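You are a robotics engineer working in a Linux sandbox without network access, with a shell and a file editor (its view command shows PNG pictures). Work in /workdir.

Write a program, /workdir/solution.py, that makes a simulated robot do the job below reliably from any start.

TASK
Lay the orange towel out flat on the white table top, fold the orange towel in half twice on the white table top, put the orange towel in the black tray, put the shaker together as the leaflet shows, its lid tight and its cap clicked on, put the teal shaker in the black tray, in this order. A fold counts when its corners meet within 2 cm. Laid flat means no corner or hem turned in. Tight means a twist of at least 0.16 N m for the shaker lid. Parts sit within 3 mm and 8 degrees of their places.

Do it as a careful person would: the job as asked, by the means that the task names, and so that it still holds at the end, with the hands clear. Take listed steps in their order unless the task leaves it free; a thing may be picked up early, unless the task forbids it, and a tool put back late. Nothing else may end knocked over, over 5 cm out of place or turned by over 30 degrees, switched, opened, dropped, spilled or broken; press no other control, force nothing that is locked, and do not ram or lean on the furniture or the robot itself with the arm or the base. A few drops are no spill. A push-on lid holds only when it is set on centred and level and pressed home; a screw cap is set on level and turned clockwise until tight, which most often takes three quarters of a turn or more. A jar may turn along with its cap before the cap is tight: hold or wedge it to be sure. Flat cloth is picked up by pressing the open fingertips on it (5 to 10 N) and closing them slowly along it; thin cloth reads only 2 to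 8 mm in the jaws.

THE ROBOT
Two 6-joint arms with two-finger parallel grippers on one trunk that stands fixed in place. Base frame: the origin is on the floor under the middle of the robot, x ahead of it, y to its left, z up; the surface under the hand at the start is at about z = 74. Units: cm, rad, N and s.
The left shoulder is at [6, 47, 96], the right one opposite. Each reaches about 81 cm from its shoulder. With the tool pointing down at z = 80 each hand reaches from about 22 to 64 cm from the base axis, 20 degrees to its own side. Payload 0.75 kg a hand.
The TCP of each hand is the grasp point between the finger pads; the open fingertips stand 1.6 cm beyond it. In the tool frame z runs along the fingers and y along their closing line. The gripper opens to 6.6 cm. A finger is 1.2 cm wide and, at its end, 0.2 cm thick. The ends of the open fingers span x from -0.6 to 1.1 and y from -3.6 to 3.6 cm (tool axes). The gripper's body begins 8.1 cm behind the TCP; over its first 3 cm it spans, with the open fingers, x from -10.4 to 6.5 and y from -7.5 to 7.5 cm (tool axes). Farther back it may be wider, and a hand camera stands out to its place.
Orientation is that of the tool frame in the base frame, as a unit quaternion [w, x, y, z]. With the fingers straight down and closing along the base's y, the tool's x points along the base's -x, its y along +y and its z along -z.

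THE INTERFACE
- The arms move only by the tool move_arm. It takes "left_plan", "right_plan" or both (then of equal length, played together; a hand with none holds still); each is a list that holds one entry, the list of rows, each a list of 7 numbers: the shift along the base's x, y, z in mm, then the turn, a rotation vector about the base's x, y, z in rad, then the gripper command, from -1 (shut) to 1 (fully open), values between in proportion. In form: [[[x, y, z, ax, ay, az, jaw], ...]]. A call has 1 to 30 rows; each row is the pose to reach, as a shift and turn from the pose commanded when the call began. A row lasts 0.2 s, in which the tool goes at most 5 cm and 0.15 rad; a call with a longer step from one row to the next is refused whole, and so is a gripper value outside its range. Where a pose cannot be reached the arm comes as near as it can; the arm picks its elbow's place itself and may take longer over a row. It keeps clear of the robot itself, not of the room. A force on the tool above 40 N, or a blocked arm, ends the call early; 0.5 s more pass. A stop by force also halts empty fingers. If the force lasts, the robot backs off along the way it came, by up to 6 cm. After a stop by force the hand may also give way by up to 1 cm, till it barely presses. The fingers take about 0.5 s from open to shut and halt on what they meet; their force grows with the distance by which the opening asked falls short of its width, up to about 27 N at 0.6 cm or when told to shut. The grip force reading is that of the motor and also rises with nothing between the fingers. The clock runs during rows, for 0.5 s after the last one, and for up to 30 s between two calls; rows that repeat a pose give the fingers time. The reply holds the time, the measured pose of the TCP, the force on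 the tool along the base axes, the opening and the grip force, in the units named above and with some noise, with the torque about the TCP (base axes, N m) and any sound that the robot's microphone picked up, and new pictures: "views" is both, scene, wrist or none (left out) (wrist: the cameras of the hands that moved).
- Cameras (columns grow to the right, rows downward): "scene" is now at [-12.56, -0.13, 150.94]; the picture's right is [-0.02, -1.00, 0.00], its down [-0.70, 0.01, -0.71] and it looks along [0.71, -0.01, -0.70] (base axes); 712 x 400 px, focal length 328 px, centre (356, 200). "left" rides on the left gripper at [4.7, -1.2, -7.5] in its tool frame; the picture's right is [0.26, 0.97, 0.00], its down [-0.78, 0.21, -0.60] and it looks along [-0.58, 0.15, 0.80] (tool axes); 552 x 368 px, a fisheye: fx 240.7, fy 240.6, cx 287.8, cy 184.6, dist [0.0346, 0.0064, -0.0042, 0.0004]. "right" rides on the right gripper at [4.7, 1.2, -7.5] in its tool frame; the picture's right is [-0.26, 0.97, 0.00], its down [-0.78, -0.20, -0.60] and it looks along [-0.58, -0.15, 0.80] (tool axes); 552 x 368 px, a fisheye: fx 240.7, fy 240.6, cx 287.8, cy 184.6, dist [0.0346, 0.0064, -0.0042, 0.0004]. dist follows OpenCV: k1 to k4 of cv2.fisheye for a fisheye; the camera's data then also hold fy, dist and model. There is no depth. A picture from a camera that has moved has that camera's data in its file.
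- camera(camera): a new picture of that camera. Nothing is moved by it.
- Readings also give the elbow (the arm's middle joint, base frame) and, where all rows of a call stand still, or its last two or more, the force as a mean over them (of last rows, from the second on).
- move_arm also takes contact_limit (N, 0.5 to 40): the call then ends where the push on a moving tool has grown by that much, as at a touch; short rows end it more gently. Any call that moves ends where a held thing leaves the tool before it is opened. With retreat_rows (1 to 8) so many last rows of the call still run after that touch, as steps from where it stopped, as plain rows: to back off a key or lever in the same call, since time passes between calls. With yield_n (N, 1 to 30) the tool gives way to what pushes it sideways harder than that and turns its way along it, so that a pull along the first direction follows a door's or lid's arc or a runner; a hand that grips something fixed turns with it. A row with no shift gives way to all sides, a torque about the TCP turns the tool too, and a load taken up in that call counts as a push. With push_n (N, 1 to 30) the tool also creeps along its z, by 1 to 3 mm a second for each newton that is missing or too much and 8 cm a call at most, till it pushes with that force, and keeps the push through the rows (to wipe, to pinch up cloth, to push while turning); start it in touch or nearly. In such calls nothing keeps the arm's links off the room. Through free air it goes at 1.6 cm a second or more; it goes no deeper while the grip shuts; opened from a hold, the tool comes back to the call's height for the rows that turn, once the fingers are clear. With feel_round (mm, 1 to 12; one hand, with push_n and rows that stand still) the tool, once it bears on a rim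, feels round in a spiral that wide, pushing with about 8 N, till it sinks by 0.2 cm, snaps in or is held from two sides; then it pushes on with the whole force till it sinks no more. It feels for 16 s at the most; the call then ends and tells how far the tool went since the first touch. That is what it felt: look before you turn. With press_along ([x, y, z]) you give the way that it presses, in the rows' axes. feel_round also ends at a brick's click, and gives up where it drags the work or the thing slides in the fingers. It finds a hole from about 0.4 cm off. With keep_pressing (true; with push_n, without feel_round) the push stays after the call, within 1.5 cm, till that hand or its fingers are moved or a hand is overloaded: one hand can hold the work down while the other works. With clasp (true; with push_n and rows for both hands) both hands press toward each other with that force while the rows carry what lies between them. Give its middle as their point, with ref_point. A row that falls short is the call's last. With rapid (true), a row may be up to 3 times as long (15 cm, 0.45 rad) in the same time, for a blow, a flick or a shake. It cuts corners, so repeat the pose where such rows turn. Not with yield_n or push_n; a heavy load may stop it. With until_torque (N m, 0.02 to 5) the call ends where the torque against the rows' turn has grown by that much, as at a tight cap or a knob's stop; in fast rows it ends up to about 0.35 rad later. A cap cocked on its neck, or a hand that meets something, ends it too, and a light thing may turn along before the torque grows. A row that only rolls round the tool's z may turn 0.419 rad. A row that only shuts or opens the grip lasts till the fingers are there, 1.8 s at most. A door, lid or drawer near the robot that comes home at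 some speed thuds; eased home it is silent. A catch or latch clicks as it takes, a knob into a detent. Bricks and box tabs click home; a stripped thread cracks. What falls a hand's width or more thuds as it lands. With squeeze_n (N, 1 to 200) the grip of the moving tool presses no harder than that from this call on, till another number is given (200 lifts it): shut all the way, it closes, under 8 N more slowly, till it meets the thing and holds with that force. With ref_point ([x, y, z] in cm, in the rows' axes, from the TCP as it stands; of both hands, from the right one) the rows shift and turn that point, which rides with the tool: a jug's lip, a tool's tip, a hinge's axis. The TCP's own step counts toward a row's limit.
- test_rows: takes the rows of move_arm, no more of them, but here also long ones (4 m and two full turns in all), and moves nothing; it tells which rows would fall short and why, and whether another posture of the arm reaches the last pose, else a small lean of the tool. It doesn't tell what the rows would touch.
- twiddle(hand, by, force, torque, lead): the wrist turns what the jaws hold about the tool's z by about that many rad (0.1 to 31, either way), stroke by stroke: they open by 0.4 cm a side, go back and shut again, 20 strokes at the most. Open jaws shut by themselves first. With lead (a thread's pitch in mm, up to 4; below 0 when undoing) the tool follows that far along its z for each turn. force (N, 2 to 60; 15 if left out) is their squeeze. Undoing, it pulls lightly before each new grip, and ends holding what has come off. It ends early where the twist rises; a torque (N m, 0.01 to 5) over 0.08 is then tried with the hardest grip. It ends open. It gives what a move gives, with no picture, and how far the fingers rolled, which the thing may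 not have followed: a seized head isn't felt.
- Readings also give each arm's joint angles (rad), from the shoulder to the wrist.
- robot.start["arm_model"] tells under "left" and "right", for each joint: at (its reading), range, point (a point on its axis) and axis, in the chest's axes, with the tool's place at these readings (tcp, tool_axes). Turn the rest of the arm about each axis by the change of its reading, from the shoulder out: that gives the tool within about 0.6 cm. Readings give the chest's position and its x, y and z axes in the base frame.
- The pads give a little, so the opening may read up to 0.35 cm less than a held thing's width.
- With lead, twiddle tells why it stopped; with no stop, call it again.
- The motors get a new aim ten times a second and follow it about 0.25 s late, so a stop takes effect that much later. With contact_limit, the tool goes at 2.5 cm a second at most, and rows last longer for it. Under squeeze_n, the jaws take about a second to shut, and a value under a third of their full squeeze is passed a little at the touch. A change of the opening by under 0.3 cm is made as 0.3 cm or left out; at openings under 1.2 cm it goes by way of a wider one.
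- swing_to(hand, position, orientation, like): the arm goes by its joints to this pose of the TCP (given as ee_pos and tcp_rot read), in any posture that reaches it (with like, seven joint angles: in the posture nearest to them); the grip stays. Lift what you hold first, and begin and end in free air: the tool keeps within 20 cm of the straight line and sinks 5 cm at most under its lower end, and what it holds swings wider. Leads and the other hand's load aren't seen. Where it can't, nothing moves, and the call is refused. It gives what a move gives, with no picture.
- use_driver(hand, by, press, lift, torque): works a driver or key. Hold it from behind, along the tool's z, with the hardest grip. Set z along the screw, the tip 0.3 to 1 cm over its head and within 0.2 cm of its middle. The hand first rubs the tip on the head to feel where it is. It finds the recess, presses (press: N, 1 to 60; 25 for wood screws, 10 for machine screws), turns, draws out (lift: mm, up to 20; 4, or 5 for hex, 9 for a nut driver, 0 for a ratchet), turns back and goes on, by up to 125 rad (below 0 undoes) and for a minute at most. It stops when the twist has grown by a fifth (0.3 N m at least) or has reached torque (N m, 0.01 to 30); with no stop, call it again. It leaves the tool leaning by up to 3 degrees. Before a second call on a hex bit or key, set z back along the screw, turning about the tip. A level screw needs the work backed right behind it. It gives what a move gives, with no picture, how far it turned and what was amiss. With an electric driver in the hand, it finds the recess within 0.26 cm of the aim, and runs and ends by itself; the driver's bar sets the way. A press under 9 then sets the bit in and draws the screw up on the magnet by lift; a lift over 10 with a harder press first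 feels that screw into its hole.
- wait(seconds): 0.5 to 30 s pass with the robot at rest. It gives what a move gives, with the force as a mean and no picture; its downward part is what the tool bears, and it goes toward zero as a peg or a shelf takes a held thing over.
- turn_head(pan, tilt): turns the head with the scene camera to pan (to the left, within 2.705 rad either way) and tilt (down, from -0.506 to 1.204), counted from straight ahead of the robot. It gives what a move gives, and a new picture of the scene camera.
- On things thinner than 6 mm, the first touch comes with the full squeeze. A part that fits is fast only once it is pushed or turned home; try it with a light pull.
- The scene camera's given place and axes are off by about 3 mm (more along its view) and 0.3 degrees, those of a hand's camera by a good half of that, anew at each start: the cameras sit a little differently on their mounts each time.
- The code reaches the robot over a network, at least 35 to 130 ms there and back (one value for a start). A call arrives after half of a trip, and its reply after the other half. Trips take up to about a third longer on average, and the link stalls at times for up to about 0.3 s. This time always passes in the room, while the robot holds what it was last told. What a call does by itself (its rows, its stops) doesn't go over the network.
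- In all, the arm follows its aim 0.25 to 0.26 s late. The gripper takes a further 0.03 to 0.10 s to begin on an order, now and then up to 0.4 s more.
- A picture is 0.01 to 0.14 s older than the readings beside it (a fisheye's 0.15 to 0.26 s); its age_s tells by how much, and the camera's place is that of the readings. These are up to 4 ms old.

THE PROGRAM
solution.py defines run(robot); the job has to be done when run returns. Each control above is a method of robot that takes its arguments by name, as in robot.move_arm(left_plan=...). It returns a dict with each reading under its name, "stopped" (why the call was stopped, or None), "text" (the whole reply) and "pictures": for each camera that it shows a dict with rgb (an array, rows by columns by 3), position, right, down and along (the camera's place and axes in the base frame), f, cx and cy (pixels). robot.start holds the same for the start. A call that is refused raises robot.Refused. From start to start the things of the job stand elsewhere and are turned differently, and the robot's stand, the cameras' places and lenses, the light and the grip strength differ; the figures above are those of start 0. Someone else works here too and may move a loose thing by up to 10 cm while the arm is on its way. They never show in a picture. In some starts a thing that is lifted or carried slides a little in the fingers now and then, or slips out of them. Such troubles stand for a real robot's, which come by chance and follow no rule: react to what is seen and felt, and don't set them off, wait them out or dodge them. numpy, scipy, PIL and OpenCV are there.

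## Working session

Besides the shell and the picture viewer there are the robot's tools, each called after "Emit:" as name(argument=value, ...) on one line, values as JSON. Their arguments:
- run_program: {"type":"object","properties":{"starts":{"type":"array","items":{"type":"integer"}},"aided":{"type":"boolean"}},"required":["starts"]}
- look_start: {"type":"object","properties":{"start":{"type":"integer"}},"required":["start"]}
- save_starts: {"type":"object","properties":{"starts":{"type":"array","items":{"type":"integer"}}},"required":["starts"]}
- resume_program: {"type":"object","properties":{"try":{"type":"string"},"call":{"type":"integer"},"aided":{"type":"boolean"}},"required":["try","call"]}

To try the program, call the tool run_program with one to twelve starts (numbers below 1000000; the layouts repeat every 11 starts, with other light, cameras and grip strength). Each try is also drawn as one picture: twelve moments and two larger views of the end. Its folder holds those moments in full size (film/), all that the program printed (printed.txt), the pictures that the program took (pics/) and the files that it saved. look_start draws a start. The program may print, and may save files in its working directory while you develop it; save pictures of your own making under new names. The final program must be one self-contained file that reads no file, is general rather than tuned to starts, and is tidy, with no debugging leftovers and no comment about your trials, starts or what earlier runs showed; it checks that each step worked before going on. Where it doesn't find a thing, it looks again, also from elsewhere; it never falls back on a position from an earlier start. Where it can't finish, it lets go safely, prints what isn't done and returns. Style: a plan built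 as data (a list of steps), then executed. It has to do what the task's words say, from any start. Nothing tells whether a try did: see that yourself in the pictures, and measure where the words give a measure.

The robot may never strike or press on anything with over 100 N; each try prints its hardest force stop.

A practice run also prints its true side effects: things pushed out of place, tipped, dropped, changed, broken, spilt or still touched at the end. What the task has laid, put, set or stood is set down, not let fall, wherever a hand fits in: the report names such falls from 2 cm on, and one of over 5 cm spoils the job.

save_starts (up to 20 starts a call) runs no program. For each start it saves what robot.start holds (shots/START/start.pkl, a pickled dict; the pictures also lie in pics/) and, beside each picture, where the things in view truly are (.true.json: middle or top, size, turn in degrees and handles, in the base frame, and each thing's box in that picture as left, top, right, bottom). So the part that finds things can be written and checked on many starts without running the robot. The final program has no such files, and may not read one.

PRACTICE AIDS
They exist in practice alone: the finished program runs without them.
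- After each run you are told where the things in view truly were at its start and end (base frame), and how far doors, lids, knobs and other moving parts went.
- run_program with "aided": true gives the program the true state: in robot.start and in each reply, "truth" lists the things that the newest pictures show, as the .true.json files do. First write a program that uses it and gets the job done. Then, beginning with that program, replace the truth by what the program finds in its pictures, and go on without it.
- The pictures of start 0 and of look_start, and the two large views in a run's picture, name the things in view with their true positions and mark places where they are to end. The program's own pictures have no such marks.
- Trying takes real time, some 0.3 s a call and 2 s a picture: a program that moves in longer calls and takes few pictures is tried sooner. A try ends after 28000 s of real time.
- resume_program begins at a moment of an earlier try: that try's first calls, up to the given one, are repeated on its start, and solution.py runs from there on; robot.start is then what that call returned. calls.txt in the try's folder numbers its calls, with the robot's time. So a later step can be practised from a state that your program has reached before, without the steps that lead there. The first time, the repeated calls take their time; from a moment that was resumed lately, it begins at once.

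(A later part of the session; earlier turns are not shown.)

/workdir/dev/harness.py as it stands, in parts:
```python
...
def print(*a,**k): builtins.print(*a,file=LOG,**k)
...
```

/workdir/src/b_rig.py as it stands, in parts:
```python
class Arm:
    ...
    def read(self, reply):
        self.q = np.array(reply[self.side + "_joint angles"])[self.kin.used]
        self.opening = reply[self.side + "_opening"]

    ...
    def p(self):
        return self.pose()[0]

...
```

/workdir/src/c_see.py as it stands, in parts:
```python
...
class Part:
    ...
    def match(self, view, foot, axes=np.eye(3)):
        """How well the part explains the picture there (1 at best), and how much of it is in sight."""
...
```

Emit:
run_program(starts=[11,12,13,14,15,16,17,18,19,20,21], aided=true)

```text
start 11: the program ran to its end; ended at 558 s after 280 calls; force stops 0; side effects: none; picture: runs/046_start11/film.png
truly, at the start (base frame, cm): orange towel middle [62.5, 12.7, 76.5], its own corners [[65.9, 21.6, 74.3], [59.9, 7.1, 74.3], [56.5, -2.1, 74.3], [67.2, 23.5, 74.3]], 24% lying open; white table top top [59.5, -9.0, 74.0], turned -90.0 degrees; black tray top [52.1, -42.5, 74.4], turned -99.0 degrees; teal shaker middle [49.6, 15.8, 81.5], turned -106.0 degrees; whisk ball middle [41.0, 9.6, 75.8], turned -88.0 degrees; yellow strainer middle [34.0, 34.8, 75.1], turned -79.0 degrees; carry ring middle [44.3, 30.1, 74.4], turned 16.0 degrees; shaker lid middle [54.9, 27.5, 76.3], turned 87.0 degrees; spout cap middle [35.7, 11.7, 74.8], turned 89.0 degrees
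truly, at the end (base frame, cm): orange towel middle [38.4, -1.4, 74.6], its own corners [[30.3, 19.3, 74.3], [33.0, -24.3, 74.6], [31.7, -22.5, 74.5], [31.4, 20.3, 76.3]], 52% lying open; white table top top [59.5, -9.0, 74.0], turned -90.0 degrees; black tray top [52.1, -42.5, 74.4], turned -99.0 degrees; teal shaker middle [59.4, 34.5, 81.5], turned -98.0 degrees; whisk ball middle [27.3, 27.4, 75.8], turned -83.0 degrees; yellow strainer middle [34.0, 34.8, 75.1], turned -79.0 degrees; carry ring middle [44.3, 30.1, 74.4], turned 16.0 degrees; shaker lid middle [54.9, 27.5, 76.3], turned 87.0 degrees; spout cap middle [26.9, 36.7, 74.8], turned 98.0 degrees; orange seal cup middle [41.5, 57.3, 74.6], turned -90.0 degrees; orange seal cup middle [41.5, 51.8, 74.6], turned -90.0 degrees; blue tap lever middle [42.7, 44.7, 74.8], turned -90.0 degrees; folded blue t-shirt middle [44.5, -72.7, 79.2], turned -90.0 degrees; folded blue t-shirt middle [44.5, -73.2, 77.1], turned -89.0 degrees; folded blue t-shirt middle [44.5, -72.7, 75.0], turned -91.0 degrees; screw bonnet middle [52.5, 57.8, 74.8], turned 90.0 degrees
trouble: the towel's corners are not to be made out|trouble: the towel's corners are not to be made out|trouble: the towel's corners are not to be made out|trouble: the towel's corners are not to be made out|trouble: the towel's corners are not to be made out|trouble: the towel's corners are not to be made out|LEFT ['fold the towel crosswise', 'put the towel in the tray

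start 12: the program ran to its end; ended at 1120 s after 554 calls; force stops 0; side effects: none; picture: runs/046_start12/film.png
truly, at the start (base frame, cm): orange towel middle [62.4, 12.2, 76.4], its own corners [[65.6, 22.9, 74.3], [59.7, 7.6, 74.3], [52.9, -2.4, 74.3], [67.5, 23.6, 78.5]], 29% lying open; white table top top [59.5, -9.0, 74.0], turned -90.0 degrees; black tray top [50.9, -41.2, 74.4], turned -83.0 degrees; teal shaker middle [37.6, 13.9, 81.5], turned -70.0 degrees; whisk ball middle [44.9, 15.8, 75.8], turned -97.0 degrees; yellow strainer middle [29.0, 27.5, 75.1], turned -95.0 degrees; carry ring middle [44.7, 30.0, 74.4], turned 34.0 degrees; shaker lid middle [55.2, 30.7, 76.3], turned 71.0 degrees; spout cap middle [53.3, 20.9, 74.8], turned 96.0 degrees; black tray middle [50.9, -41.2, 75.4], turned -83.0 degrees; blue tap lever middle [42.7, 44.7, 74.8], turned -90.0 degrees
truly, at the end (base frame, cm): orange towel middle [35.3, -10.5, 75.6], its own corners [[29.4, -0.1, 74.8], [30.9, 2.1, 74.7], [33.0, -0.1, 78.0], [28.6, -0.7, 74.5]], 26% lying open; white table top top [59.5, -9.0, 74.0], turned -90.0 degrees; black tray top [50.9, -41.2, 74.4], turned -83.0 degrees; teal shaker middle [34.6, 35.2, 81.5], turned -77.0 degrees; whisk ball middle [50.3, 35.9, 75.8], turned -148.0 degrees; yellow strainer middle [29.0, 27.5, 75.1], turned -95.0 degrees; carry ring middle [44.7, 30.0, 74.4], turned 34.0 degrees; shaker lid middle [55.2, 30.7, 76.3], turned 71.0 degrees; spout cap middle [27.3, 35.6, 74.8], turned 97.0 degrees; orange seal cup middle [41.5, 57.3, 74.6], turned -90.0 degrees; orange seal cup middle [41.5, 51.8, 74.6], turned -90.0 degrees; blue tap lever middle [42.7, 44.7, 74.8], turned -90.0 degrees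; folded blue t-shirt middle [44.5, -72.7, 79.2], turned -90.0 degrees; folded blue t-shirt middle [44.5, -73.2, 77.1], turned -89.0 degrees; folded blue t-shirt middle [44.5, -72.7, 75.0], turned -91.0 degrees; screw bonnet middle [52.5, 57.8, 74.8], turned 90.0 degrees
trouble: a hem of the towel was missed|trouble: the end of the towel was missed|trouble: the end of the towel was missed|trouble: the towel's corners are not to be made out|trouble: the towel's corners are not to be made out|trouble: the towel's corners are not to be made out|trouble: the towel's corners are not to be made out|LEFT ['put the towel in the tray', 'stand the bottle within

start 13: the program ran to its end; ended at 1668 s after 948 calls; force stops 0; side effects: none; picture: runs/046_start13/film.png
truly, at the start (base frame, cm): orange towel middle [62.3, 12.7, 76.6], its own corners [[65.9, 21.6, 74.3], [59.8, 7.2, 74.3], [56.5, -2.1, 74.3], [67.8, 22.6, 75.3]], 23% lying open; white table top top [59.5, -9.0, 74.0], turned -90.0 degrees; black tray top [56.2, -45.7, 74.4], turned -88.0 degrees; teal shaker middle [47.0, 10.4, 81.5], turned -54.0 degrees; whisk ball middle [38.8, 8.2, 75.8], turned -98.0 degrees; yellow strainer middle [35.0, 29.1, 75.1], turned -82.0 degrees; carry ring middle [47.4, 30.8, 74.4], turned 14.0 degrees; shaker lid middle [60.6, 28.3, 76.3], turned 106.0 degrees; spout cap middle [44.4, 18.7, 74.8], turned 104.0 degrees
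truly, at the end (base frame, cm): orange towel middle [41.1, -47.3, 76.8], its own corners [[36.9, -51.7, 75.4], [36.2, -50.4, 75.3], [36.5, -59.1, 75.5], [40.5, -40.0, 74.7]], 19% lying open; white table top top [59.5, -9.0, 74.0], turned -90.0 degrees; black tray top [53.1, -49.1, 74.4], turned -90.0 degrees; teal shaker middle [48.3, -57.4, 77.4], turned 89.0 degrees; carry ring middle [42.6, -58.4, 77.9], turned -90.0 degrees; shaker lid middle [39.9, -57.3, 77.4], turned -90.0 degrees; spout cap middle [37.9, -57.3, 77.4], turned 91.0 degrees; orange seal cup middle [41.5, 57.3, 74.6], turned -90.0 degrees; orange seal cup middle [41.5, 51.8, 74.6], turned -90.0 degrees; folded blue t-shirt middle [44.5, -72.7, 79.2], turned -90.0 degrees; blue tap lever middle [42.7, 44.8, 74.8], turned -90.0 degrees; folded blue t-shirt middle [44.6, -73.2, 77.1], turned -89.0 degrees; folded blue t-shirt middle [44.5, -72.6, 75.0], turned -91.0 degrees; screw bonnet middle [52.5, 57.8, 74.8], turned 90.0 degrees; screw bonnet middle [52.5, 50.8, 74.8], turned 90.0 degrees; black tray middle [53.1, -49.1, 75.4], turned -90.0 degrees
trouble: a hem of the towel was missed|trouble: the tray is not to be seen|trouble: the right hand does not get hold of the bottle|trouble: the right hand does not get hold of the bottle|LEFT ['put the shaker in the tray']

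start 14: the program ran to its end; ended at 2713 s after 2139 calls; force stops 0; side effects: none; picture: runs/046_start14/film.png
truly, at the start (base frame, cm): orange towel middle [62.2, 12.5, 76.7], its own corners [[65.8, 21.8, 74.3], [59.8, 7.1, 74.3], [56.1, -2.1, 74.3], [67.3, 22.3, 74.4]], 22% lying open; white table top top [59.5, -9.0, 74.0], turned -90.0 degrees; black tray top [50.7, -39.1, 74.4], turned -77.0 degrees; teal shaker middle [51.6, 17.8, 81.5], turned -91.0 degrees; whisk ball middle [35.8, 14.2, 75.8], turned -89.0 degrees; yellow strainer middle [30.7, 30.5, 75.1], turned -76.0 degrees; carry ring middle [43.5, 31.6, 74.4], turned 0.0 degrees; shaker lid middle [60.8, 25.7, 76.3], turned 56.0 degrees; spout cap middle [48.4, 24.9, 74.8], turned 82.0 degrees; blue tap lever middle [42.7, 44.7, 74.8], turned -90.0 degrees
truly, at the end (base frame, cm): orange towel middle [62.2, 12.5, 76.7], its own corners [[65.9, 21.6, 74.3], [59.8, 7.1, 74.3], [56.1, -2.1, 74.3], [67.3, 22.3, 74.4]], 22% lying open; white table top top [59.5, -9.0, 74.0], turned -90.0 degrees; black tray top [50.7, -39.1, 74.4], turned -77.0 degrees; teal shaker middle [57.3, 28.9, 81.5], turned -110.0 degrees; whisk ball middle [33.9, 36.1, 75.8], turned -123.0 degrees; yellow strainer middle [30.7, 30.5, 75.1], turned -76.0 degrees; carry ring middle [43.5, 31.6, 74.4], turned 0.0 degrees; shaker lid middle [54.3, 34.7, 76.3], turned 63.0 degrees; spout cap middle [26.4, 37.6, 74.8], turned 107.0 degrees; orange seal cup middle [41.5, 51.8, 74.6], turned -90.0 degrees; orange seal cup middle [41.5, 57.3, 74.6], turned -90.0 degrees; blue tap lever middle [42.7, 44.7, 74.8], turned -90.0 degrees; folded blue t-shirt middle [44.5, -72.7, 79.2], turned -90.0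 degrees; coil spring middle [46.5, 51.7, 74.7], turned -90.0 degrees; coil spring middle [46.5, 57.2, 74.7], turned -90.0 degrees; folded blue t-shirt middle [44.5, -73.2, 77.1], turned -89.0 degrees
LEFT ['clear a stretch of the table', 'lay the towel out fla

start 15: the program ran to its end; ended at 3008 s after 2387 calls; force stops 1, the hardest at 40 N; side effects: none; picture: runs/046_start15/film.png
truly, at the start (base frame, cm): orange towel middle [62.3, 12.7, 76.5], its own corners [[65.9, 21.6, 74.3], [59.9, 7.1, 74.3], [56.4, -2.1, 74.3], [67.5, 23.1, 74.3]], 23% lying open; white table top top [59.5, -9.0, 74.0], turned -90.0 degrees; black tray top [50.0, -40.0, 74.4], turned -104.0 degrees; teal shaker middle [51.1, 17.7, 81.5], turned -92.0 degrees; whisk ball middle [33.6, 19.8, 75.8], turned -63.0 degrees; yellow strainer middle [31.3, 27.2, 75.1], turned -84.0 degrees; carry ring middle [44.0, 32.9, 74.4], turned 14.0 degrees; shaker lid middle [56.1, 28.0, 76.3], turned 105.0 degrees; spout cap middle [41.4, 14.7, 74.8], turned 89.0 degrees; orange seal cup middle [41.5, 57.3, 74.6], turned -90.0 degrees; orange seal cup middle [41.5, 51.8, 74.6], turned -90.0 degrees; screw bonnet middle [52.5, 57.8, 74.8], turned 90.0 degrees; valve stem middle [43.0, 96.7, 78.1], turned -90.0 degrees; screw bonnet middle [52.5, 50.8, 74.8], turned 90.0 degrees; blue tap lever middle [42.7, 44.7, 74.8], turned -90.0 degrees; valve stem middle [43.0, 101.2, 78.1], turned -90.0 degrees
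truly, at the end (base frame, cm): orange towel middle [62.4, 12.7, 76.6], its own corners [[66.3, 21.3, 74.3], [59.9, 7.1, 74.3], [56.4, -2.1, 74.3], [68.0, 22.7, 74.3]], 23% lying open; white table top top [59.5, -9.0, 74.0], turned -90.0 degrees; black tray top [50.0, -40.0, 74.4], turned -104.0 degrees; teal shaker middle [58.1, 31.1, 81.5], turned -107.0 degrees; whisk ball middle [33.6, 28.2, 75.8], turned -37.0 degrees; yellow strainer middle [54.1, 35.6, 75.1], turned -90.0 degrees; carry ring middle [44.0, 32.9, 74.4], turned 14.0 degrees; shaker lid middle [29.2, 35.0, 76.3], turned 97.0 degrees; spout cap middle [27.6, 28.3, 74.8], turned 179.0 degrees; orange seal cup middle [41.5, 57.3, 74.6], turned -90.0 degrees; orange seal cup middle [41.5, 51.8, 74.6], turned -90.0 degrees; folded blue t-shirt middle [44.5, -72.7, 79.2], turned -90.0 degrees; blue tap lever middle [42.7, 44.7, 74.8], turned -90.0 degrees; coil spring middle [46.5, 57.2, 74.7], turned -90.0 degrees; coil spring middle [46.5, 51.7, 74.7], turned -90.0 degrees; folded blue t-shirt middle [44.5, -73.2, 77.1], turned -89.0 degrees
LEFT ['clear a stretch of the table', 'lay the towel out fla

start 16: the program ran to its end; ended at 682 s after 352 calls; force stops 0; side effects: none; picture: runs/046_start16/film.png
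truly, at the start (base frame, cm): orange towel middle [62.4, 12.7, 76.5], its own corners [[65.9, 21.6, 74.3], [59.9, 7.2, 74.3], [56.5, -2.1, 74.3], [67.2, 23.3, 74.3]], 24% lying open; white table top top [59.5, -9.0, 74.0], turned -90.0 degrees; black tray top [53.4, -43.8, 74.4], turned -83.0 degrees; teal shaker middle [46.9, 9.5, 81.5], turned -69.0 degrees; whisk ball middle [31.6, 16.2, 75.8], turned -82.0 degrees; yellow strainer middle [30.2, 26.7, 75.1], turned -68.0 degrees; carry ring middle [50.7, 18.9, 74.4], turned -14.0 degrees; shaker lid middle [55.1, 28.4, 76.3], turned 77.0 degrees; spout cap middle [41.2, 24.6, 74.8], turned 93.0 degrees; black tray middle [53.4, -43.8, 75.4], turned -83.0 degrees
truly, at the end (base frame, cm): orange towel middle [50.2, -45.4, 76.2], its own corners [[49.0, -48.9, 75.0], [38.1, -52.8, 75.1], [37.7, -52.2, 74.7], [39.4, -45.6, 74.7]], 25% lying open; white table top top [59.5, -9.0, 74.0], turned -90.0 degrees; black tray top [53.4, -43.8, 74.4], turned -83.0 degrees; teal shaker middle [59.8, 35.0, 81.5], turned -71.0 degrees; whisk ball middle [27.8, 35.0, 75.8], turned -74.0 degrees; yellow strainer middle [30.2, 26.7, 75.1], turned -68.0 degrees; carry ring middle [46.8, 32.1, 74.4], turned -17.0 degrees; shaker lid middle [55.1, 28.4, 76.3], turned 77.0 degrees; spout cap middle [41.2, 24.6, 74.8], turned 93.0 degrees; orange seal cup middle [41.5, 57.3, 74.6], turned -90.0 degrees; orange seal cup middle [41.5, 51.8, 74.6], turned -90.0 degrees; blue tap lever middle [42.7, 44.8, 74.8], turned -90.0 degrees; folded blue t-shirt middle [44.5, -72.7, 79.2], turned -90.0 degrees; folded blue t-shirt middle [44.6, -73.2, 77.1], turned -89.0 degrees; folded blue t-shirt middle [44.5, -72.6, 75.0], turned -91.0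 degrees; screw bonnet middle [52.5, 57.8, 74.8], turned 90.0 degrees
trouble: the hand cannot get at the ball|trouble: the end of the towel was missed|trouble: the end of the towel was missed|trouble: the end of the towel was missed|trouble: the tray is not to be seen|LEFT ['put the towel in the tray', 'stand the bottle within

start 17: the program ran to its end; ended at 475 s after 250 calls; force stops 0; side effects: none; picture: runs/046_start17/film.png
truly, at the start (base frame, cm): orange towel middle [62.5, 12.7, 76.5], its own corners [[65.9, 21.6, 74.3], [59.9, 7.1, 74.3], [56.5, -2.1, 74.3], [67.2, 23.5, 74.3]], 24% lying open; white table top top [59.5, -9.0, 74.0], turned -90.0 degrees; black tray top [59.6, -39.9, 74.4], turned -86.0 degrees; teal shaker middle [50.9, 14.9, 81.5], turned -68.0 degrees; whisk ball middle [34.8, 9.5, 75.8], turned -126.0 degrees; yellow strainer middle [40.7, 34.2, 75.1], turned -69.0 degrees; carry ring middle [51.5, 25.1, 74.4], turned -1.0 degrees; shaker lid middle [63.5, 32.0, 76.3], turned 53.0 degrees; spout cap middle [42.3, 23.1, 74.8], turned 67.0 degrees; orange seal cup middle [41.5, 57.3, 74.6], turned -90.0 degrees; orange seal cup middle [41.5, 51.8, 74.6], turned -90.0 degrees; screw bonnet middle [52.5, 57.8, 74.8], turned 90.0 degrees; tap body middle [51.8, 90.8, 77.2], turned -90.0 degrees; valve stem middle [43.0, 96.7, 78.1], turned -90.0 degrees; screw bonnet middle [52.5, 50.8, 74.8], turned 90.0 degrees; blue tap lever middle [42.7, 44.7, 74.8], turned -90.0 degrees
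truly, at the end (base frame, cm): orange towel middle [36.8, -2.7, 74.6], its own corners [[30.7, 18.9, 74.3], [30.5, -25.5, 74.4], [28.1, -23.8, 74.3], [31.0, 19.5, 76.3]], 52% lying open; white table top top [59.5, -9.0, 74.0], turned -90.0 degrees; black tray top [59.6, -39.9, 74.4], turned -86.0 degrees; teal shaker middle [55.4, 35.2, 81.5], turned -60.0 degrees; whisk ball middle [27.2, 27.8, 75.8], turned -131.0 degrees; yellow strainer middle [40.7, 34.2, 75.1], turned -69.0 degrees; carry ring middle [51.5, 25.1, 74.4], turned -1.0 degrees; shaker lid middle [63.5, 32.0, 76.3], turned 53.0 degrees; spout cap middle [27.1, 35.6, 74.8], turned 86.0 degrees; orange seal cup middle [41.5, 57.3, 74.6], turned -90.0 degrees; orange seal cup middle [41.5, 51.8, 74.6], turned -90.0 degrees; blue tap lever middle [42.7, 44.7, 74.8], turned -90.0 degrees; folded blue t-shirt middle [44.5, -72.7, 79.2], turned -90.0 degrees; folded blue t-shirt middle [44.5, -73.2, 77.1], turned -89.0 degrees; folded blue t-shirt middle [44.5, -72.7, 75.0], turned -91.0 degrees; screw bonnet middle [52.5, 57.8, 74.8], turned 90.0 degrees
trouble: the towel's corners are not to be made out|trouble: the towel's corners are not to be made out|trouble: the towel's corners are not to be made out|trouble: the towel's corners are not to be made out|trouble: the towel's corners are not to be made out|trouble: the towel's corners are not to be made out|LEFT ['fold the towel crosswise', 'put the towel in the tray

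start 18: the program ran to its end; ended at 958 s after 456 calls; force stops 0; side effects: none; picture: runs/046_start18/film.png
truly, at the start (base frame, cm): orange towel middle [62.5, 12.7, 76.5], its own corners [[65.9, 21.6, 74.3], [59.9, 7.1, 74.3], [56.5, -2.1, 74.3], [67.2, 23.5, 74.3]], 24% lying open; white table top top [59.5, -9.0, 74.0], turned -90.0 degrees; black tray top [46.1, -43.7, 74.4], turned -97.0 degrees; teal shaker middle [37.5, 13.1, 81.5], turned -81.0 degrees; whisk ball middle [29.5, 18.0, 75.8], turned -103.0 degrees; yellow strainer middle [36.9, 27.5, 75.1], turned -66.0 degrees; carry ring middle [50.6, 32.4, 74.4], turned -37.0 degrees; shaker lid middle [65.0, 31.1, 76.3], turned 123.0 degrees; spout cap middle [53.6, 18.7, 74.8], turned 100.0 degrees; black tray middle [46.1, -43.7, 75.4], turned -97.0 degrees; blue tap lever middle [42.7, 44.7, 74.8], turned -90.0 degrees
truly, at the end (base frame, cm): orange towel middle [44.6, -2.9, 74.4], its own corners [[29.9, 18.5, 76.1], [29.2, -24.0, 74.3], [54.1, -25.0, 74.3], [54.2, 19.2, 74.3]], 87% lying open; white table top top [59.5, -9.0, 74.0], turned -90.0 degrees; black tray top [46.1, -43.7, 74.4], turned -97.0 degrees; teal shaker middle [59.2, 35.2, 81.5], turned -76.0 degrees; whisk ball middle [28.2, 34.6, 75.8], turned -95.0 degrees; yellow strainer middle [36.9, 27.5, 75.1], turned -66.0 degrees; carry ring middle [50.6, 32.4, 74.4], turned -37.0 degrees; shaker lid middle [65.0, 31.1, 76.3], turned 123.0 degrees; spout cap middle [27.4, 27.0, 74.8], turned 86.0 degrees; orange seal cup middle [41.5, 57.3, 74.6], turned -90.0 degrees; orange seal cup middle [41.5, 51.8, 74.6], turned -90.0 degrees; blue tap lever middle [42.7, 44.7, 74.8], turned -90.0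 degrees; folded blue t-shirt middle [44.5, -72.7, 79.2], turned -90.0 degrees; folded blue t-shirt middle [44.5, -73.2, 77.1], turned -89.0 degrees; black tray middle [46.1, -43.7, 75.4], turned -97.0 degrees; screw bonnet middle [52.5, 57.8, 74.8], turned 90.0 degrees
trouble: a hem of the towel was missed|trouble: the towel slipped from the fingers|LEFT ['lay the towel out flat', 'fold the towel lengthwise',

start 19: the program ran to its end; ended at 931 s after 464 calls; force stops 0; side effects: none; picture: runs/046_start19/film.png
truly, at the start (base frame, cm): orange towel middle [62.3, 12.7, 76.5], its own corners [[65.9, 21.6, 74.3], [59.9, 7.1, 74.3], [56.4, -2.1, 74.3], [67.7, 22.7, 74.3]], 23% lying open; white table top top [59.5, -9.0, 74.0], turned -90.0 degrees; black tray top [46.0, -38.6, 74.4], turned -83.0 degrees; teal shaker middle [50.2, 12.2, 81.5], turned -94.0 degrees; whisk ball middle [33.1, 11.9, 75.8], turned -61.0 degrees; yellow strainer middle [34.8, 28.4, 75.1], turned -75.0 degrees; carry ring middle [45.8, 30.5, 74.4], turned -28.0 degrees; shaker lid middle [57.3, 29.5, 76.3], turned 76.0 degrees; spout cap middle [46.1, 18.9, 74.8], turned 68.0 degrees; black tray middle [46.0, -38.6, 75.4], turned -83.0 degrees; blue tap lever middle [42.7, 44.7, 74.8], turned -90.0 degrees
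truly, at the end (base frame, cm): orange towel middle [37.6, 0.1, 74.6], its own corners [[33.2, 22.9, 75.0], [26.8, -19.5, 74.7], [29.3, -21.4, 74.3], [32.1, 22.2, 74.6]], 51% lying open; white table top top [59.5, -9.0, 74.0], turned -90.0 degrees; black tray top [46.0, -38.6, 74.4], turned -83.0 degrees; teal shaker middle [53.0, 35.6, 81.5], turned -100.0 degrees; whisk ball middle [28.0, 33.4, 75.8], turned -56.0 degrees; yellow strainer middle [34.8, 28.4, 75.1], turned -75.0 degrees; carry ring middle [45.8, 30.5, 74.4], turned -28.0 degrees; shaker lid middle [57.3, 29.5, 76.3], turned 76.0 degrees; spout cap middle [34.2, 36.9, 74.8], turned 142.0 degrees; blue tap lever middle [42.7, 44.7, 74.8], turned -90.0 degrees; folded blue t-shirt middle [44.5, -72.7, 79.2], turned -90.0 degrees; folded blue t-shirt middle [44.5, -73.2, 77.1], turned -89.0 degrees; folded blue t-shirt middle [44.5, -72.7, 75.0], turned -91.0 degrees; black tray middle [46.0, -38.6, 75.4], turned -83.0 degrees; screw bonnet middle [52.5, 57.8, 74.8], turned 90.0 degrees; screw bonnet middle [52.5, 50.8, 74.8], turned 90.0 degrees
trouble: a hem of the towel was missed|trouble: the towel's corners are not to be made out|trouble: the towel's corners are not to be made out|trouble: the towel's corners are not to be made out|trouble: the towel's corners are not to be made out|trouble: the towel's corners are not to be made out|trouble: the towel's corners are not to be made out|LEFT ['fold the towel crosswise', 'put the towel

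start 20: the program ran to its end; ended at 735 s after 385 calls; force stops 0; side effects: none; picture: runs/046_start20/film.png
truly, at the start (base frame, cm): orange towel middle [62.2, 12.7, 76.7], its own corners [[65.9, 21.6, 74.3], [59.9, 7.1, 74.3], [56.4, -2.1, 74.3], [68.5, 22.0, 78.6]], 22% lying open; white table top top [59.5, -9.0, 74.0], turned -90.0 degrees; black tray top [47.0, -41.1, 74.4], turned -92.0 degrees; teal shaker middle [50.3, 18.1, 81.5], turned -95.0 degrees; whisk ball middle [38.1, 11.6, 75.8], turned -92.0 degrees; yellow strainer middle [30.5, 17.2, 75.1], turned -126.0 degrees; carry ring middle [45.1, 33.6, 74.4], turned 1.0 degrees; shaker lid middle [59.2, 30.8, 76.3], turned 54.0 degrees; spout cap middle [39.6, 22.5, 74.8], turned 93.0 degrees; tap body middle [51.8, 90.8, 77.2], turned -90.0 degrees; valve stem middle [43.0, 96.7, 78.1], turned -90.0 degrees; orange seal cup middle [41.5, 57.3, 74.6], turned -90.0 degrees; coil spring middle [46.5, 57.2, 74.7], turned -90.0 degrees; tap body middle [51.8, 98.8, 77.2], turned -90.0 degrees; valve stem middle [43.0, 101.2, 78.1], turned -90.0 degrees; screw bonnet middle [52.5, 57.8, 74.8], turned 90.0 degrees
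truly, at the end (base frame, cm): orange towel middle [37.9, -8.7, 75.3], its own corners [[30.0, 1.9, 74.4], [31.3, 0.8, 76.3], [30.0, 0.1, 75.2], [31.4, 2.8, 75.6]], 27% lying open; white table top top [59.5, -9.0, 74.0], turned -90.0 degrees; black tray top [47.0, -41.1, 74.4], turned -92.0 degrees; teal shaker middle [53.7, 35.3, 81.5], turned -90.0 degrees; whisk ball middle [31.7, 36.1, 75.8], turned -98.0 degrees; yellow strainer middle [28.7, 28.4, 75.1], turned -130.0 degrees; carry ring middle [45.1, 33.6, 74.4], turned 1.0 degrees; shaker lid middle [59.2, 30.8, 76.3], turned 54.0 degrees; spout cap middle [34.5, 23.8, 74.8], turned 92.0 degrees; orange seal cup middle [41.5, 57.3, 74.6], turned -90.0 degrees; orange seal cup middle [41.5, 51.8, 74.6], turned -90.0 degrees; blue tap lever middle [42.7, 44.7, 74.8], turned -90.0 degrees; folded blue t-shirt middle [44.5, -72.7, 79.2], turned -90.0 degrees; folded blue t-shirt middle [44.5, -73.2, 77.1], turned -89.0 degrees; black tray middle [47.0, -41.1, 75.4], turned -92.0 degrees; folded blue t-shirt middle [44.5, -72.7, 75.0], turned -91.0 degrees
trouble: the hand cannot get at the cap|trouble: a hem of the towel was missed|trouble: the end of the towel was missed|trouble: the end of the towel was missed|trouble: the towel's corners are not to be made out|trouble: the towel's corners are not to be made out|LEFT ['put the towel in the tray', 'stand the bottle within

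start 21: the program ran to its end; ended at 1065 s after 533 calls; force stops 0; side effects: none; picture: runs/046_start21/film.png
truly, at the start (base frame, cm): orange towel middle [62.5, 12.7, 76.5], its own corners [[65.9, 21.6, 74.3], [59.9, 7.1, 74.3], [56.5, -2.1, 74.3], [67.2, 23.5, 74.3]], 24% lying open; white table top top [59.5, -9.0, 74.0], turned -90.0 degrees; black tray top [49.9, -41.2, 74.4], turned -97.0 degrees; teal shaker middle [44.3, 12.9, 81.5], turned -69.0 degrees; whisk ball middle [36.9, 22.1, 75.8], turned -103.0 degrees; yellow strainer middle [44.3, 30.7, 75.1], turned -95.0 degrees; carry ring middle [53.5, 25.0, 74.4], turned -10.0 degrees; shaker lid middle [65.9, 32.3, 76.3], turned 58.0 degrees; spout cap middle [32.7, 11.9, 74.8], turned 91.0 degrees; black tray middle [49.9, -41.2, 75.4], turned -97.0 degrees; blue tap lever middle [42.7, 44.7, 74.8], turned -90.0 degrees
truly, at the end (base frame, cm): orange towel middle [37.8, 0.1, 74.6], its own corners [[29.5, 21.3, 74.3], [33.0, -23.0, 74.6], [33.0, -21.8, 75.0], [30.1, 21.9, 76.1]], 52% lying open; white table top top [59.5, -9.0, 74.0], turned -90.0 degrees; black tray top [49.9, -41.2, 74.4], turned -97.0 degrees; teal shaker middle [58.6, 35.6, 81.5], turned -70.0 degrees; whisk ball middle [50.9, 36.3, 75.8], turned -108.0 degrees; yellow strainer middle [44.3, 30.7, 75.1], turned -95.0 degrees; carry ring middle [32.3, 31.7, 74.4], turned -18.0 degrees; shaker lid middle [65.9, 32.3, 76.3], turned 58.0 degrees; spout cap middle [40.5, 36.9, 74.8], turned 163.0 degrees; orange seal cup middle [41.5, 57.3, 74.6], turned -90.0 degrees; orange seal cup middle [41.5, 51.8, 74.6], turned -90.0 degrees; blue tap lever middle [42.7, 44.7, 74.8], turned -90.0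 degrees; folded blue t-shirt middle [44.5, -72.7, 79.2], turned -90.0 degrees; folded blue t-shirt middle [44.5, -73.2, 77.1], turned -89.0 degrees; folded blue t-shirt middle [44.5, -72.7, 75.0], turned -91.0 degrees; screw bonnet middle [52.5, 57.8, 74.8], turned 90.0 degrees
trouble: a hem of the towel was missed|trouble: a hem of the towel was missed|trouble: the towel's corners are not to be made out|trouble: the towel's corners are not to be made out|trouble: the towel's corners are not to be made out|trouble: the towel's corners are not to be made out|trouble: the towel's corners are not to be made out|trouble: the towel's corners are not to be made out|LEFT ['fol
```

```bash
cd /workdir; for d in runs/046*; do echo "== $d"; grep -h "^CHECK\|^trouble\|^LEFT\|Error\|^LEAN3\|STOPPED" $d/log.txt | grep -v "left the tool\|calibrate True\|make_room True" | cut -c1-130; done
```

```text
== runs/046_start11
LEAN3 42
CHECK spread False c202 t443 open 0.96
CHECK spread True c233 t506 open 1.0
CHECK fold_lengthwise False c262 t554 gaps [1.49 2.22]
trouble: the towel's corners are not to be made out
CHECK fold_lengthwise False c265 t554 gaps [1.49 2.22]
trouble: the towel's corners are not to be made out
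CHECK fold_lengthwise False c268 t554 gaps [1.49 2.22]
trouble: the towel's corners are not to be made out
CHECK fold_lengthwise False c271 t554 gaps [1.49 2.22]
trouble: the towel's corners are not to be made out
CHECK fold_lengthwise False c274 t554 gaps [1.49 2.22]
trouble: the towel's corners are not to be made out
CHECK fold_lengthwise False c277 t554 gaps [1.49 2.22]
trouble: the towel's corners are not to be made out
CHECK fold_lengthwise False c280 t554 gaps [1.49 2.22]
LEFT ['fold the towel crosswise', 'put the towel in the tray', 'stand the bottle within reach of both hands', 'put the ball in its
== runs/046_start12
LEAN3 25
CHECK spread False c201 t446 open 0.91
CHECK spread False c284 t647 open 0.97
CHECK spread False c316 t703 open 1.0
CHECK spread False c399 t886 open 0.98
CHECK spread True c432 t949 open 0.98
trouble: a hem of the towel was missed
CHECK spread True c453 t985 open 0.99
CHECK fold_lengthwise False c488 t1033 gaps [0.94 3.35]
trouble: the end of the towel was missed
CHECK fold_lengthwise False c501 t1053 gaps [0.94 3.1 ]
trouble: the end of the towel was missed
CHECK fold_lengthwise False c514 t1072 gaps [0.94 3.01]
CHECK fold_crosswise False c542 t1118 gaps [1.   2.66 3.04 3.6  3.62 4.44]
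trouble: the towel's corners are not to be made out
CHECK fold_crosswise False c545 t1118 gaps [1.   2.66 3.04 3.6  3.62 4.44]
trouble: the towel's corners are not to be made out
CHECK fold_crosswise False c548 t1118 gaps [1.   2.66 3.04 3.6  3.62 4.44]
trouble: the towel's corners are not to be made out
CHECK fold_crosswise False c551 t1118 gaps [1.   2.66 3.04 3.6  3.62 4.44]
trouble: the towel's corners are not to be made out
CHECK fold_crosswise False c554 t1118 gaps [1.   2.66 3.04 3.6  3.62 4.44]
LEFT ['put the towel in the tray', 'stand the bottle within reach of both hands', 'put the ball in its place', 'put the ring in it
== runs/046_start13
LEAN3 25
CHECK spread False c208 t430 open 0.51
CHECK spread False c292 t616 open 0.98
CHECK spread True c324 t679 open 0.99
trouble: a hem of the towel was missed
CHECK spread True c345 t719 open 0.98
CHECK fold_lengthwise False c374 t768 gaps [6.82 7.7 ]
CHECK fold_crosswise True c404 t815 gaps [1.53 1.75 5.32 6.11 6.8  7.45]
CHECK stow_towel True c429 t866 gaps [ 1.3   6.51  7.16 15.96 16.64 20.42]
CHECK stand_bottle True c451 t899
CHECK ball True c510 t986
CHECK ring True c555 t1044
CHECK strainer True c670 t1182
CHECK lid True c715 t1238
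CHECK screw_lid True c765 t1345
CHECK cap True c814 t1405
trouble: the tray is not to be seen
trouble: the right hand does not get hold of the bottle
trouble: the right hand does not get hold of the bottle
LEFT ['put the shaker in the tray']
== runs/046_start14
LEAN3 42
CHECK make_room False c226 t362
CHECK make_room False c389 t564
CHECK make_room False c551 t764
CHECK make_room False c726 t980
CHECK make_room False c913 t1208
CHECK make_room False c1078 t1411
CHECK make_room False c1249 t1620
CHECK make_room False c1420 t1828
CHECK make_room False c1594 t2041
CHECK make_room False c1770 t2258
CHECK make_room False c1954 t2484
CHECK make_room False c2136 t2706
LEFT ['clear a stretch of the table', 'lay the towel out flat', 'fold the towel lengthwise', 'fold the towel crosswise', 'put the 
== runs/046_start15
LEAN3 42
   [57] move_arm STOPPED: stopped in row 2 (right hand): the force on the tool passed its limit at 40 N (the readings are from aft
CHECK make_room False c211 t355
CHECK make_room False c440 t634
CHECK make_room False c636 t874
CHECK make_room False c839 t1121
CHECK make_room False c1026 t1349
CHECK make_room False c1211 t1576
CHECK make_room False c1452 t1862
CHECK make_room False c1652 t2105
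CHECK make_room False c1824 t2315
CHECK make_room False c2025 t2558
CHECK make_room False c2182 t2754
CHECK make_room False c2384 t3001
LEFT ['clear a stretch of the table', 'lay the towel out flat', 'fold the towel lengthwise', 'fold the towel crosswise', 'put the 
== runs/046_start16
LEAN3 42
trouble: the hand cannot get at the ball
CHECK spread True c211 t447 open 0.99
CHECK fold_lengthwise False c240 t495 gaps [1.14 2.94]
CHECK fold_crosswise True c270 t544 gaps [0.36 0.82 1.17 2.75 2.86 3.01]
trouble: the end of the towel was missed
CHECK fold_crosswise True c288 t571 gaps [0.76 0.8  0.86 2.42 3.11 3.16]
trouble: the end of the towel was missed
CHECK fold_crosswise True c306 t598 gaps [0.63 0.81 0.92 2.   2.75 2.9 ]
trouble: the end of the towel was missed
CHECK fold_crosswise True c324 t625 gaps [0.78 0.81 1.22 1.8  2.55 3.  ]
trouble: the tray is not to be seen
CHECK fold_crosswise False c352 t681 gaps [ 0.72  6.82  7.32 10.15 11.58 11.77]
LEFT ['put the towel in the tray', 'stand the bottle within reach of both hands', 'put the ball in its place', 'put the ring in it
== runs/046_start17
LEAN3 42
CHECK spread True c203 t425 open 0.97
CHECK fold_lengthwise False c232 t472 gaps [0.67 2.94]
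trouble: the towel's corners are not to be made out
CHECK fold_lengthwise False c235 t472 gaps [0.67 2.94]
trouble: the towel's corners are not to be made out
CHECK fold_lengthwise False c238 t472 gaps [0.67 2.94]
trouble: the towel's corners are not to be made out
CHECK fold_lengthwise False c241 t472 gaps [0.67 2.94]
trouble: the towel's corners are not to be made out
CHECK fold_lengthwise False c244 t472 gaps [0.67 2.94]
trouble: the towel's corners are not to be made out
CHECK fold_lengthwise False c247 t472 gaps [0.67 2.94]
trouble: the towel's corners are not to be made out
CHECK fold_lengthwise False c250 t472 gaps [0.67 2.94]
LEFT ['fold the towel crosswise', 'put the towel in the tray', 'stand the bottle within reach of both hands', 'put the ball in its
== runs/046_start18
LEAN3 42
CHECK spread False c206 t430 open 0.97
trouble: a hem of the towel was missed
CHECK spread False c257 t520 open 1.0
trouble: the towel slipped from the fingers
CHECK spread False c374 t774 open 0.49
CHECK spread False c456 t958 open 0.87
LEFT ['lay the towel out flat', 'fold the towel lengthwise', 'fold the towel crosswise', 'put the towel in the tray', 'stand the b
== runs/046_start19
LEAN3 42
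CHECK spread False c199 t423 open 0.52
CHECK spread False c284 t606 open 0.56
CHECK spread False c365 t780 open 0.94
CHECK spread True c396 t842 open 1.0
trouble: a hem of the towel was missed
CHECK spread True c417 t880 open 0.99
CHECK fold_lengthwise False c446 t928 gaps [1.3  3.14]
trouble: the towel's corners are not to be made out
CHECK fold_lengthwise False c449 t928 gaps [1.3  3.14]
trouble: the towel's corners are not to be made out
CHECK fold_lengthwise False c452 t928 gaps [1.3  3.14]
trouble: the towel's corners are not to be made out
CHECK fold_lengthwise False c455 t928 gaps [1.3  3.14]
trouble: the towel's corners are not to be made out
CHECK fold_lengthwise False c458 t928 gaps [1.3  3.14]
trouble: the towel's corners are not to be made out
CHECK fold_lengthwise False c461 t928 gaps [1.3  3.14]
trouble: the towel's corners are not to be made out
CHECK fold_lengthwise False c464 t928 gaps [1.3  3.14]
LEFT ['fold the towel crosswise', 'put the towel in the tray', 'stand the bottle within reach of both hands', 'put the ball in its
== runs/046_start20
LEAN3 42
trouble: the hand cannot get at the cap
CHECK spread False c208 t428 open 0.95
trouble: a hem of the towel was missed
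CHECK spread False c259 t527 open 1.0
CHECK spread True c290 t588 open 1.0
CHECK fold_lengthwise True c319 t636 gaps [1.22 1.8 ]
CHECK fold_crosswise False c343 t681 gaps [1.22 1.4  1.91 2.16 2.51 2.86]
trouble: the end of the towel was missed
CHECK fold_crosswise False c361 t707 gaps [1.28 1.36 1.8  1.92 2.3  3.  ]
trouble: the end of the towel was missed
CHECK fold_crosswise False c379 t734 gaps [1.48 1.66 1.7  1.8  2.   3.04]
trouble: the towel's corners are not to be made out
CHECK fold_crosswise False c382 t734 gaps [1.48 1.66 1.7  1.8  2.   3.04]
trouble: the towel's corners are not to be made out
CHECK fold_crosswise False c385 t734 gaps [1.48 1.66 1.7  1.8  2.   3.04]
LEFT ['put the towel in the tray', 'stand the bottle within reach of both hands', 'put the ball in its place', 'put the ring in it
== runs/046_start21
LEAN3 25
CHECK spread False c238 t492 open 0.96
CHECK spread True c269 t555 open 1.0
trouble: a hem of the towel was missed
CHECK spread False c290 t592 open 0.98
CHECK spread False c323 t656 open 0.98
CHECK spread False c354 t719 open 0.92
CHECK spread False c434 t912 open 0.92
CHECK spread True c465 t975 open 0.99
trouble: a hem of the towel was missed
CHECK spread True c486 t1012 open 0.98
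CHECK fold_lengthwise False c515 t1061 gaps [0.85 1.2 ]
trouble: the towel's corners are not to be made out
CHECK fold_lengthwise False c518 t1061 gaps [0.85 1.2 ]
trouble: the towel's corners are not to be made out
CHECK fold_lengthwise False c521 t1061 gaps [0.85 1.2 ]
trouble: the towel's corners are not to be made out
CHECK fold_lengthwise False c524 t1061 gaps [0.85 1.2 ]
trouble: the towel's corners are not to be made out
CHECK fold_lengthwise False c527 t1061 gaps [0.85 1.2 ]
trouble: the towel's corners are not to be made out
CHECK fold_lengthwise False c530 t1061 gaps [0.85 1.2 ]
trouble: the towel's corners are not to be made out
CHECK fold_lengthwise False c533 t1061 gaps [0.85 1.2 ]
LEFT ['fold the towel crosswise', 'put the towel in the tray', 'stand the bottle within reach of both hands', 'put the ball in its
```

```bash
cd /workdir
python3 - <<'E'
import glob,re
for s in (11,12,13,16,17,19,20,21):
    L=open(f'/workdir/runs/046_start{s}/log.txt').read().split('\n')
    k=next(i for i,l in enumerate(L) if l.startswith('CHECK fold_lengthwise'))
    j=max(i for i in range(k) if L[i].startswith('>> spread'))
    print('==',s)
    for l in L[j:k]:
        if l.startswith('>>') and 'fold_length' not in l:
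            m=re.match(r'>> (\S+) c\d+ (\[\[.*\]\]) (\S+) (\S+) open (\S+) (\S+)',l); c=sorted(eval(m.group(2)),key=lambda p:(p[1]<0,p[2]>74.65 if 'spread' not in l else p[0]))
            print('%-8s'%m.group(1)[:8],' '.join('%5.1f %5.1f %3.1f |'%(p[0],p[1],p[2]-74) for p in c),m.group(5),m.group(6))
        elif l.startswith('     K'): print('   ',re.sub(r'\s+',' ',l).replace('reach','r').replace('excess','e'),end='\n' if '-2' in l[:22] else '')
E
```

```text
== 11
spread    29.6  19.1 0.3 |  58.3  20.3 0.3 |  30.5 -24.3 0.7 |  60.0 -24.3 0.3 | 4.54 4.47
pinch_up  31.7  19.8 0.3 |  57.0  19.4 2.2 |  33.2 -24.4 0.7 |  58.7 -23.6 2.8 | 0.41 0.36
     K [31.12 19.77] r 11.30 e 2.61     K [ 32.77 -24.57] r 11.30 e 0.74
     K [30.9 19.81] r 11.30 e -0.11     K [ 33.28 -24.7 ] r 11.30 e -0.30
before_l  30.2  19.0 0.4 |  34.0  20.3 1.3 |  33.2 -24.3 0.7 |  37.0 -23.2 1.1 | 0.35 0.34
let_go    30.3  19.3 0.3 |  31.4  20.3 2.3 |  33.0 -24.3 0.6 |  31.7 -22.5 0.5 | 3.49 3.49
== 12
spread    30.8  20.4 0.5 |  59.4  18.6 1.2 |  30.0 -24.1 0.8 |  59.2 -25.0 0.3 | 4.54 0.0
pinch_up  31.4  19.5 0.5 |  57.9  18.3 3.7 |  57.8 -24.0 2.5 |  32.6 -24.9 0.8 | 0.34 0.43
     K [31.33 19.5 ] r 11.30 e 3.21     K [ 32.24 -24.78] r 11.30 e 2.58
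     K [31.63 19.25] r 11.30 e 0.21     K [ 32.33 -24.89] r 11.30 e -2.09
     K [31.75 19.21] r 11.49 e 0.18     K [ 32.49 -24.85] r 11.30 e -2.24
     K [31.66 19.33] r 11.65 e 0.00     K [ 32.43 -24.81] r 11.30 e -2.32
before_l  31.2  19.4 0.6 |  33.1  19.9 2.6 |  38.4 -23.2 1.1 |  32.2 -24.7 0.8 | 0.32 0.43
let_go    31.4  19.2 0.5 |  32.2  19.7 0.8 |  27.1 -22.8 0.6 |  30.1 -24.3 0.6 | 3.54 3.46
== 13
spread    30.8  19.5 0.3 |  59.4  20.0 0.3 |  30.9 -25.0 1.0 |  60.5 -23.4 0.3 | 4.49 0.0
pinch_up  31.9  18.6 0.3 |  57.9  19.6 3.0 |  59.4 -22.5 2.4 |  35.7 -25.7 0.9 | 0.27 0.34
     K [32. 18.24] r 11.30 e 2.77     K [ 34.76 -25.44] r 11.30 e 2.96
     K [32. 18.25] r 11.30 e -0.17     K [ 35.16 -25.48] r 11.30 e -2.37
before_l  32.4  18.3 0.3 |  34.5  18.4 2.6 |  40.7 -24.1 1.5 |  34.9 -25.5 1.1 | 0.24 0.31
let_go    32.0  18.2 0.3 |  38.8  18.7 1.7 |  40.7 -25.1 1.6 |  33.0 -25.3 1.0 | 3.47 3.55
== 16
spread    29.0  18.9 0.8 |  58.0  18.3 0.3 |  27.0 -24.8 0.3 |  56.3 -26.4 0.3 | 4.49 4.49
pinch_up  31.6  19.8 0.3 |  57.3  17.1 2.6 |  29.4 -24.9 0.3 |  54.8 -25.5 2.5 | 0.4 0.4
     K [30.91 20.11] r 11.30 e 2.18     K [ 29.35 -25. ] r 11.30 e 0.59
     K [30.62 20.1 ] r 11.30 e -0.60     K [ 29.34 -24.81] r 11.30 e 0.12
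before_l  29.4  19.9 0.3 |  34.9  19.9 1.2 |  29.5 -24.5 0.3 |  32.4 -23.4 1.4 | 0.4 0.4
let_go    27.6  19.7 0.3 |  24.8  18.8 1.0 |  30.0 -24.2 0.3 |  29.7 -23.1 0.8 | 3.46 3.46
== 17
spread    28.6  18.2 0.3 |  57.8  18.4 0.3 |  27.9 -25.0 0.3 |  57.0 -26.4 0.3 | 4.46 4.47
pinch_up  31.0  19.2 0.3 |  56.3  17.2 2.6 |  30.5 -25.5 0.4 |  55.1 -25.4 1.5 | 0.31 0.28
     K [30.52 19.46] r 11.30 e 0.48     K [ 30.47 -24.97] r 11.30 e -0.15
     K [30.52 19.16] r 11.30 e -0.21     K [ 30.66 -24.89] r 11.30 e -1.56
before_l  30.6  19.0 0.3 |  33.9  19.2 1.3 |  30.5 -25.5 0.4 |  36.4 -23.9 1.4 | 0.31 0.26
let_go    30.7  18.9 0.3 |  31.0  19.5 2.3 |  30.5 -25.5 0.4 |  28.1 -23.8 0.3 | 3.49 3.48
== 19
spread    30.9  23.6 0.5 |  60.2  21.8 0.3 |  30.1 -21.1 0.3 |  58.9 -22.3 0.5 | 0.0 4.46
pinch_up  31.8  22.6 0.6 |  58.0  21.0 2.6 |  32.3 -22.0 0.3 |  57.1 -20.9 2.2 | 0.2 0.36
     K [31.72 22.18] r 11.30 e 2.57     K [ 31.97 -21.82] r 11.30 e -0.05
     K [31.72 22.16] r 11.30 e 0.01     K [ 31.89 -21.84] r 11.30 e -1.14
before_l  31.7  22.6 0.6 |  34.4  22.7 1.9 |  31.2 -21.7 0.3 |  36.5 -20.0 1.4 | 0.2 0.35
let_go    32.1  22.2 0.6 |  33.2  22.9 1.0 |  29.3 -21.4 0.3 |  26.8 -19.5 0.7 | 3.47 3.51
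== 20
spread    28.9  19.2 0.8 |  57.7  20.5 1.0 |  30.3 -25.0 0.6 |  59.8 -23.8 0.3 | 4.51 4.48
pinch_up  29.9  19.6 0.6 |  56.1  19.3 4.0 |  31.4 -25.2 0.6 |  58.2 -23.7 3.1 | 0.26 0.74
     K [30.27 19.2 ] r 11.30 e 2.62     K [ 31.44 -24.94] r 11.30 e 3.38
     K [30.59 19.19] r 11.30 e -0.45     K [ 31.48 -24.9 ] r 11.30 e -0.23
before_l  29.9  19.6 0.7 |  32.8  19.7 2.5 |  31.5 -25.1 0.6 |  34.2 -24.2 1.9 | 0.26 0.26
let_go    29.8  19.6 0.5 |  31.0  19.8 1.3 |  31.5 -25.1 0.5 |  30.9 -23.4 1.4 | 3.48 3.48
== 21
spread    29.2  21.3 0.3 |  58.4  20.7 0.3 |  31.2 -23.1 1.0 |  59.8 -22.4 0.4 | 0.02 4.54
pinch_up  30.7  21.3 0.3 |  56.9  19.5 2.5 |  32.0 -23.3 1.0 |  58.1 -22.0 3.6 | 0.48 0.27
     K [29.32 20.98] r 11.30 e 4.31     K [ 32.24 -22.99] r 11.30 e 3.07
     K [29.71 20.96] r 11.30 e -0.13     K [ 32.45 -22.96] r 11.30 e -0.13
before_l  29.4  21.1 0.3 |  32.7  21.3 1.4 |  33.2 -23.1 1.0 |  34.5 -21.0 2.5 | 0.48 0.26
let_go    29.5  21.3 0.3 |  30.1  21.9 2.1 |  33.0 -23.0 0.6 |  33.0 -21.8 1.0 | 3.54 3.46
```

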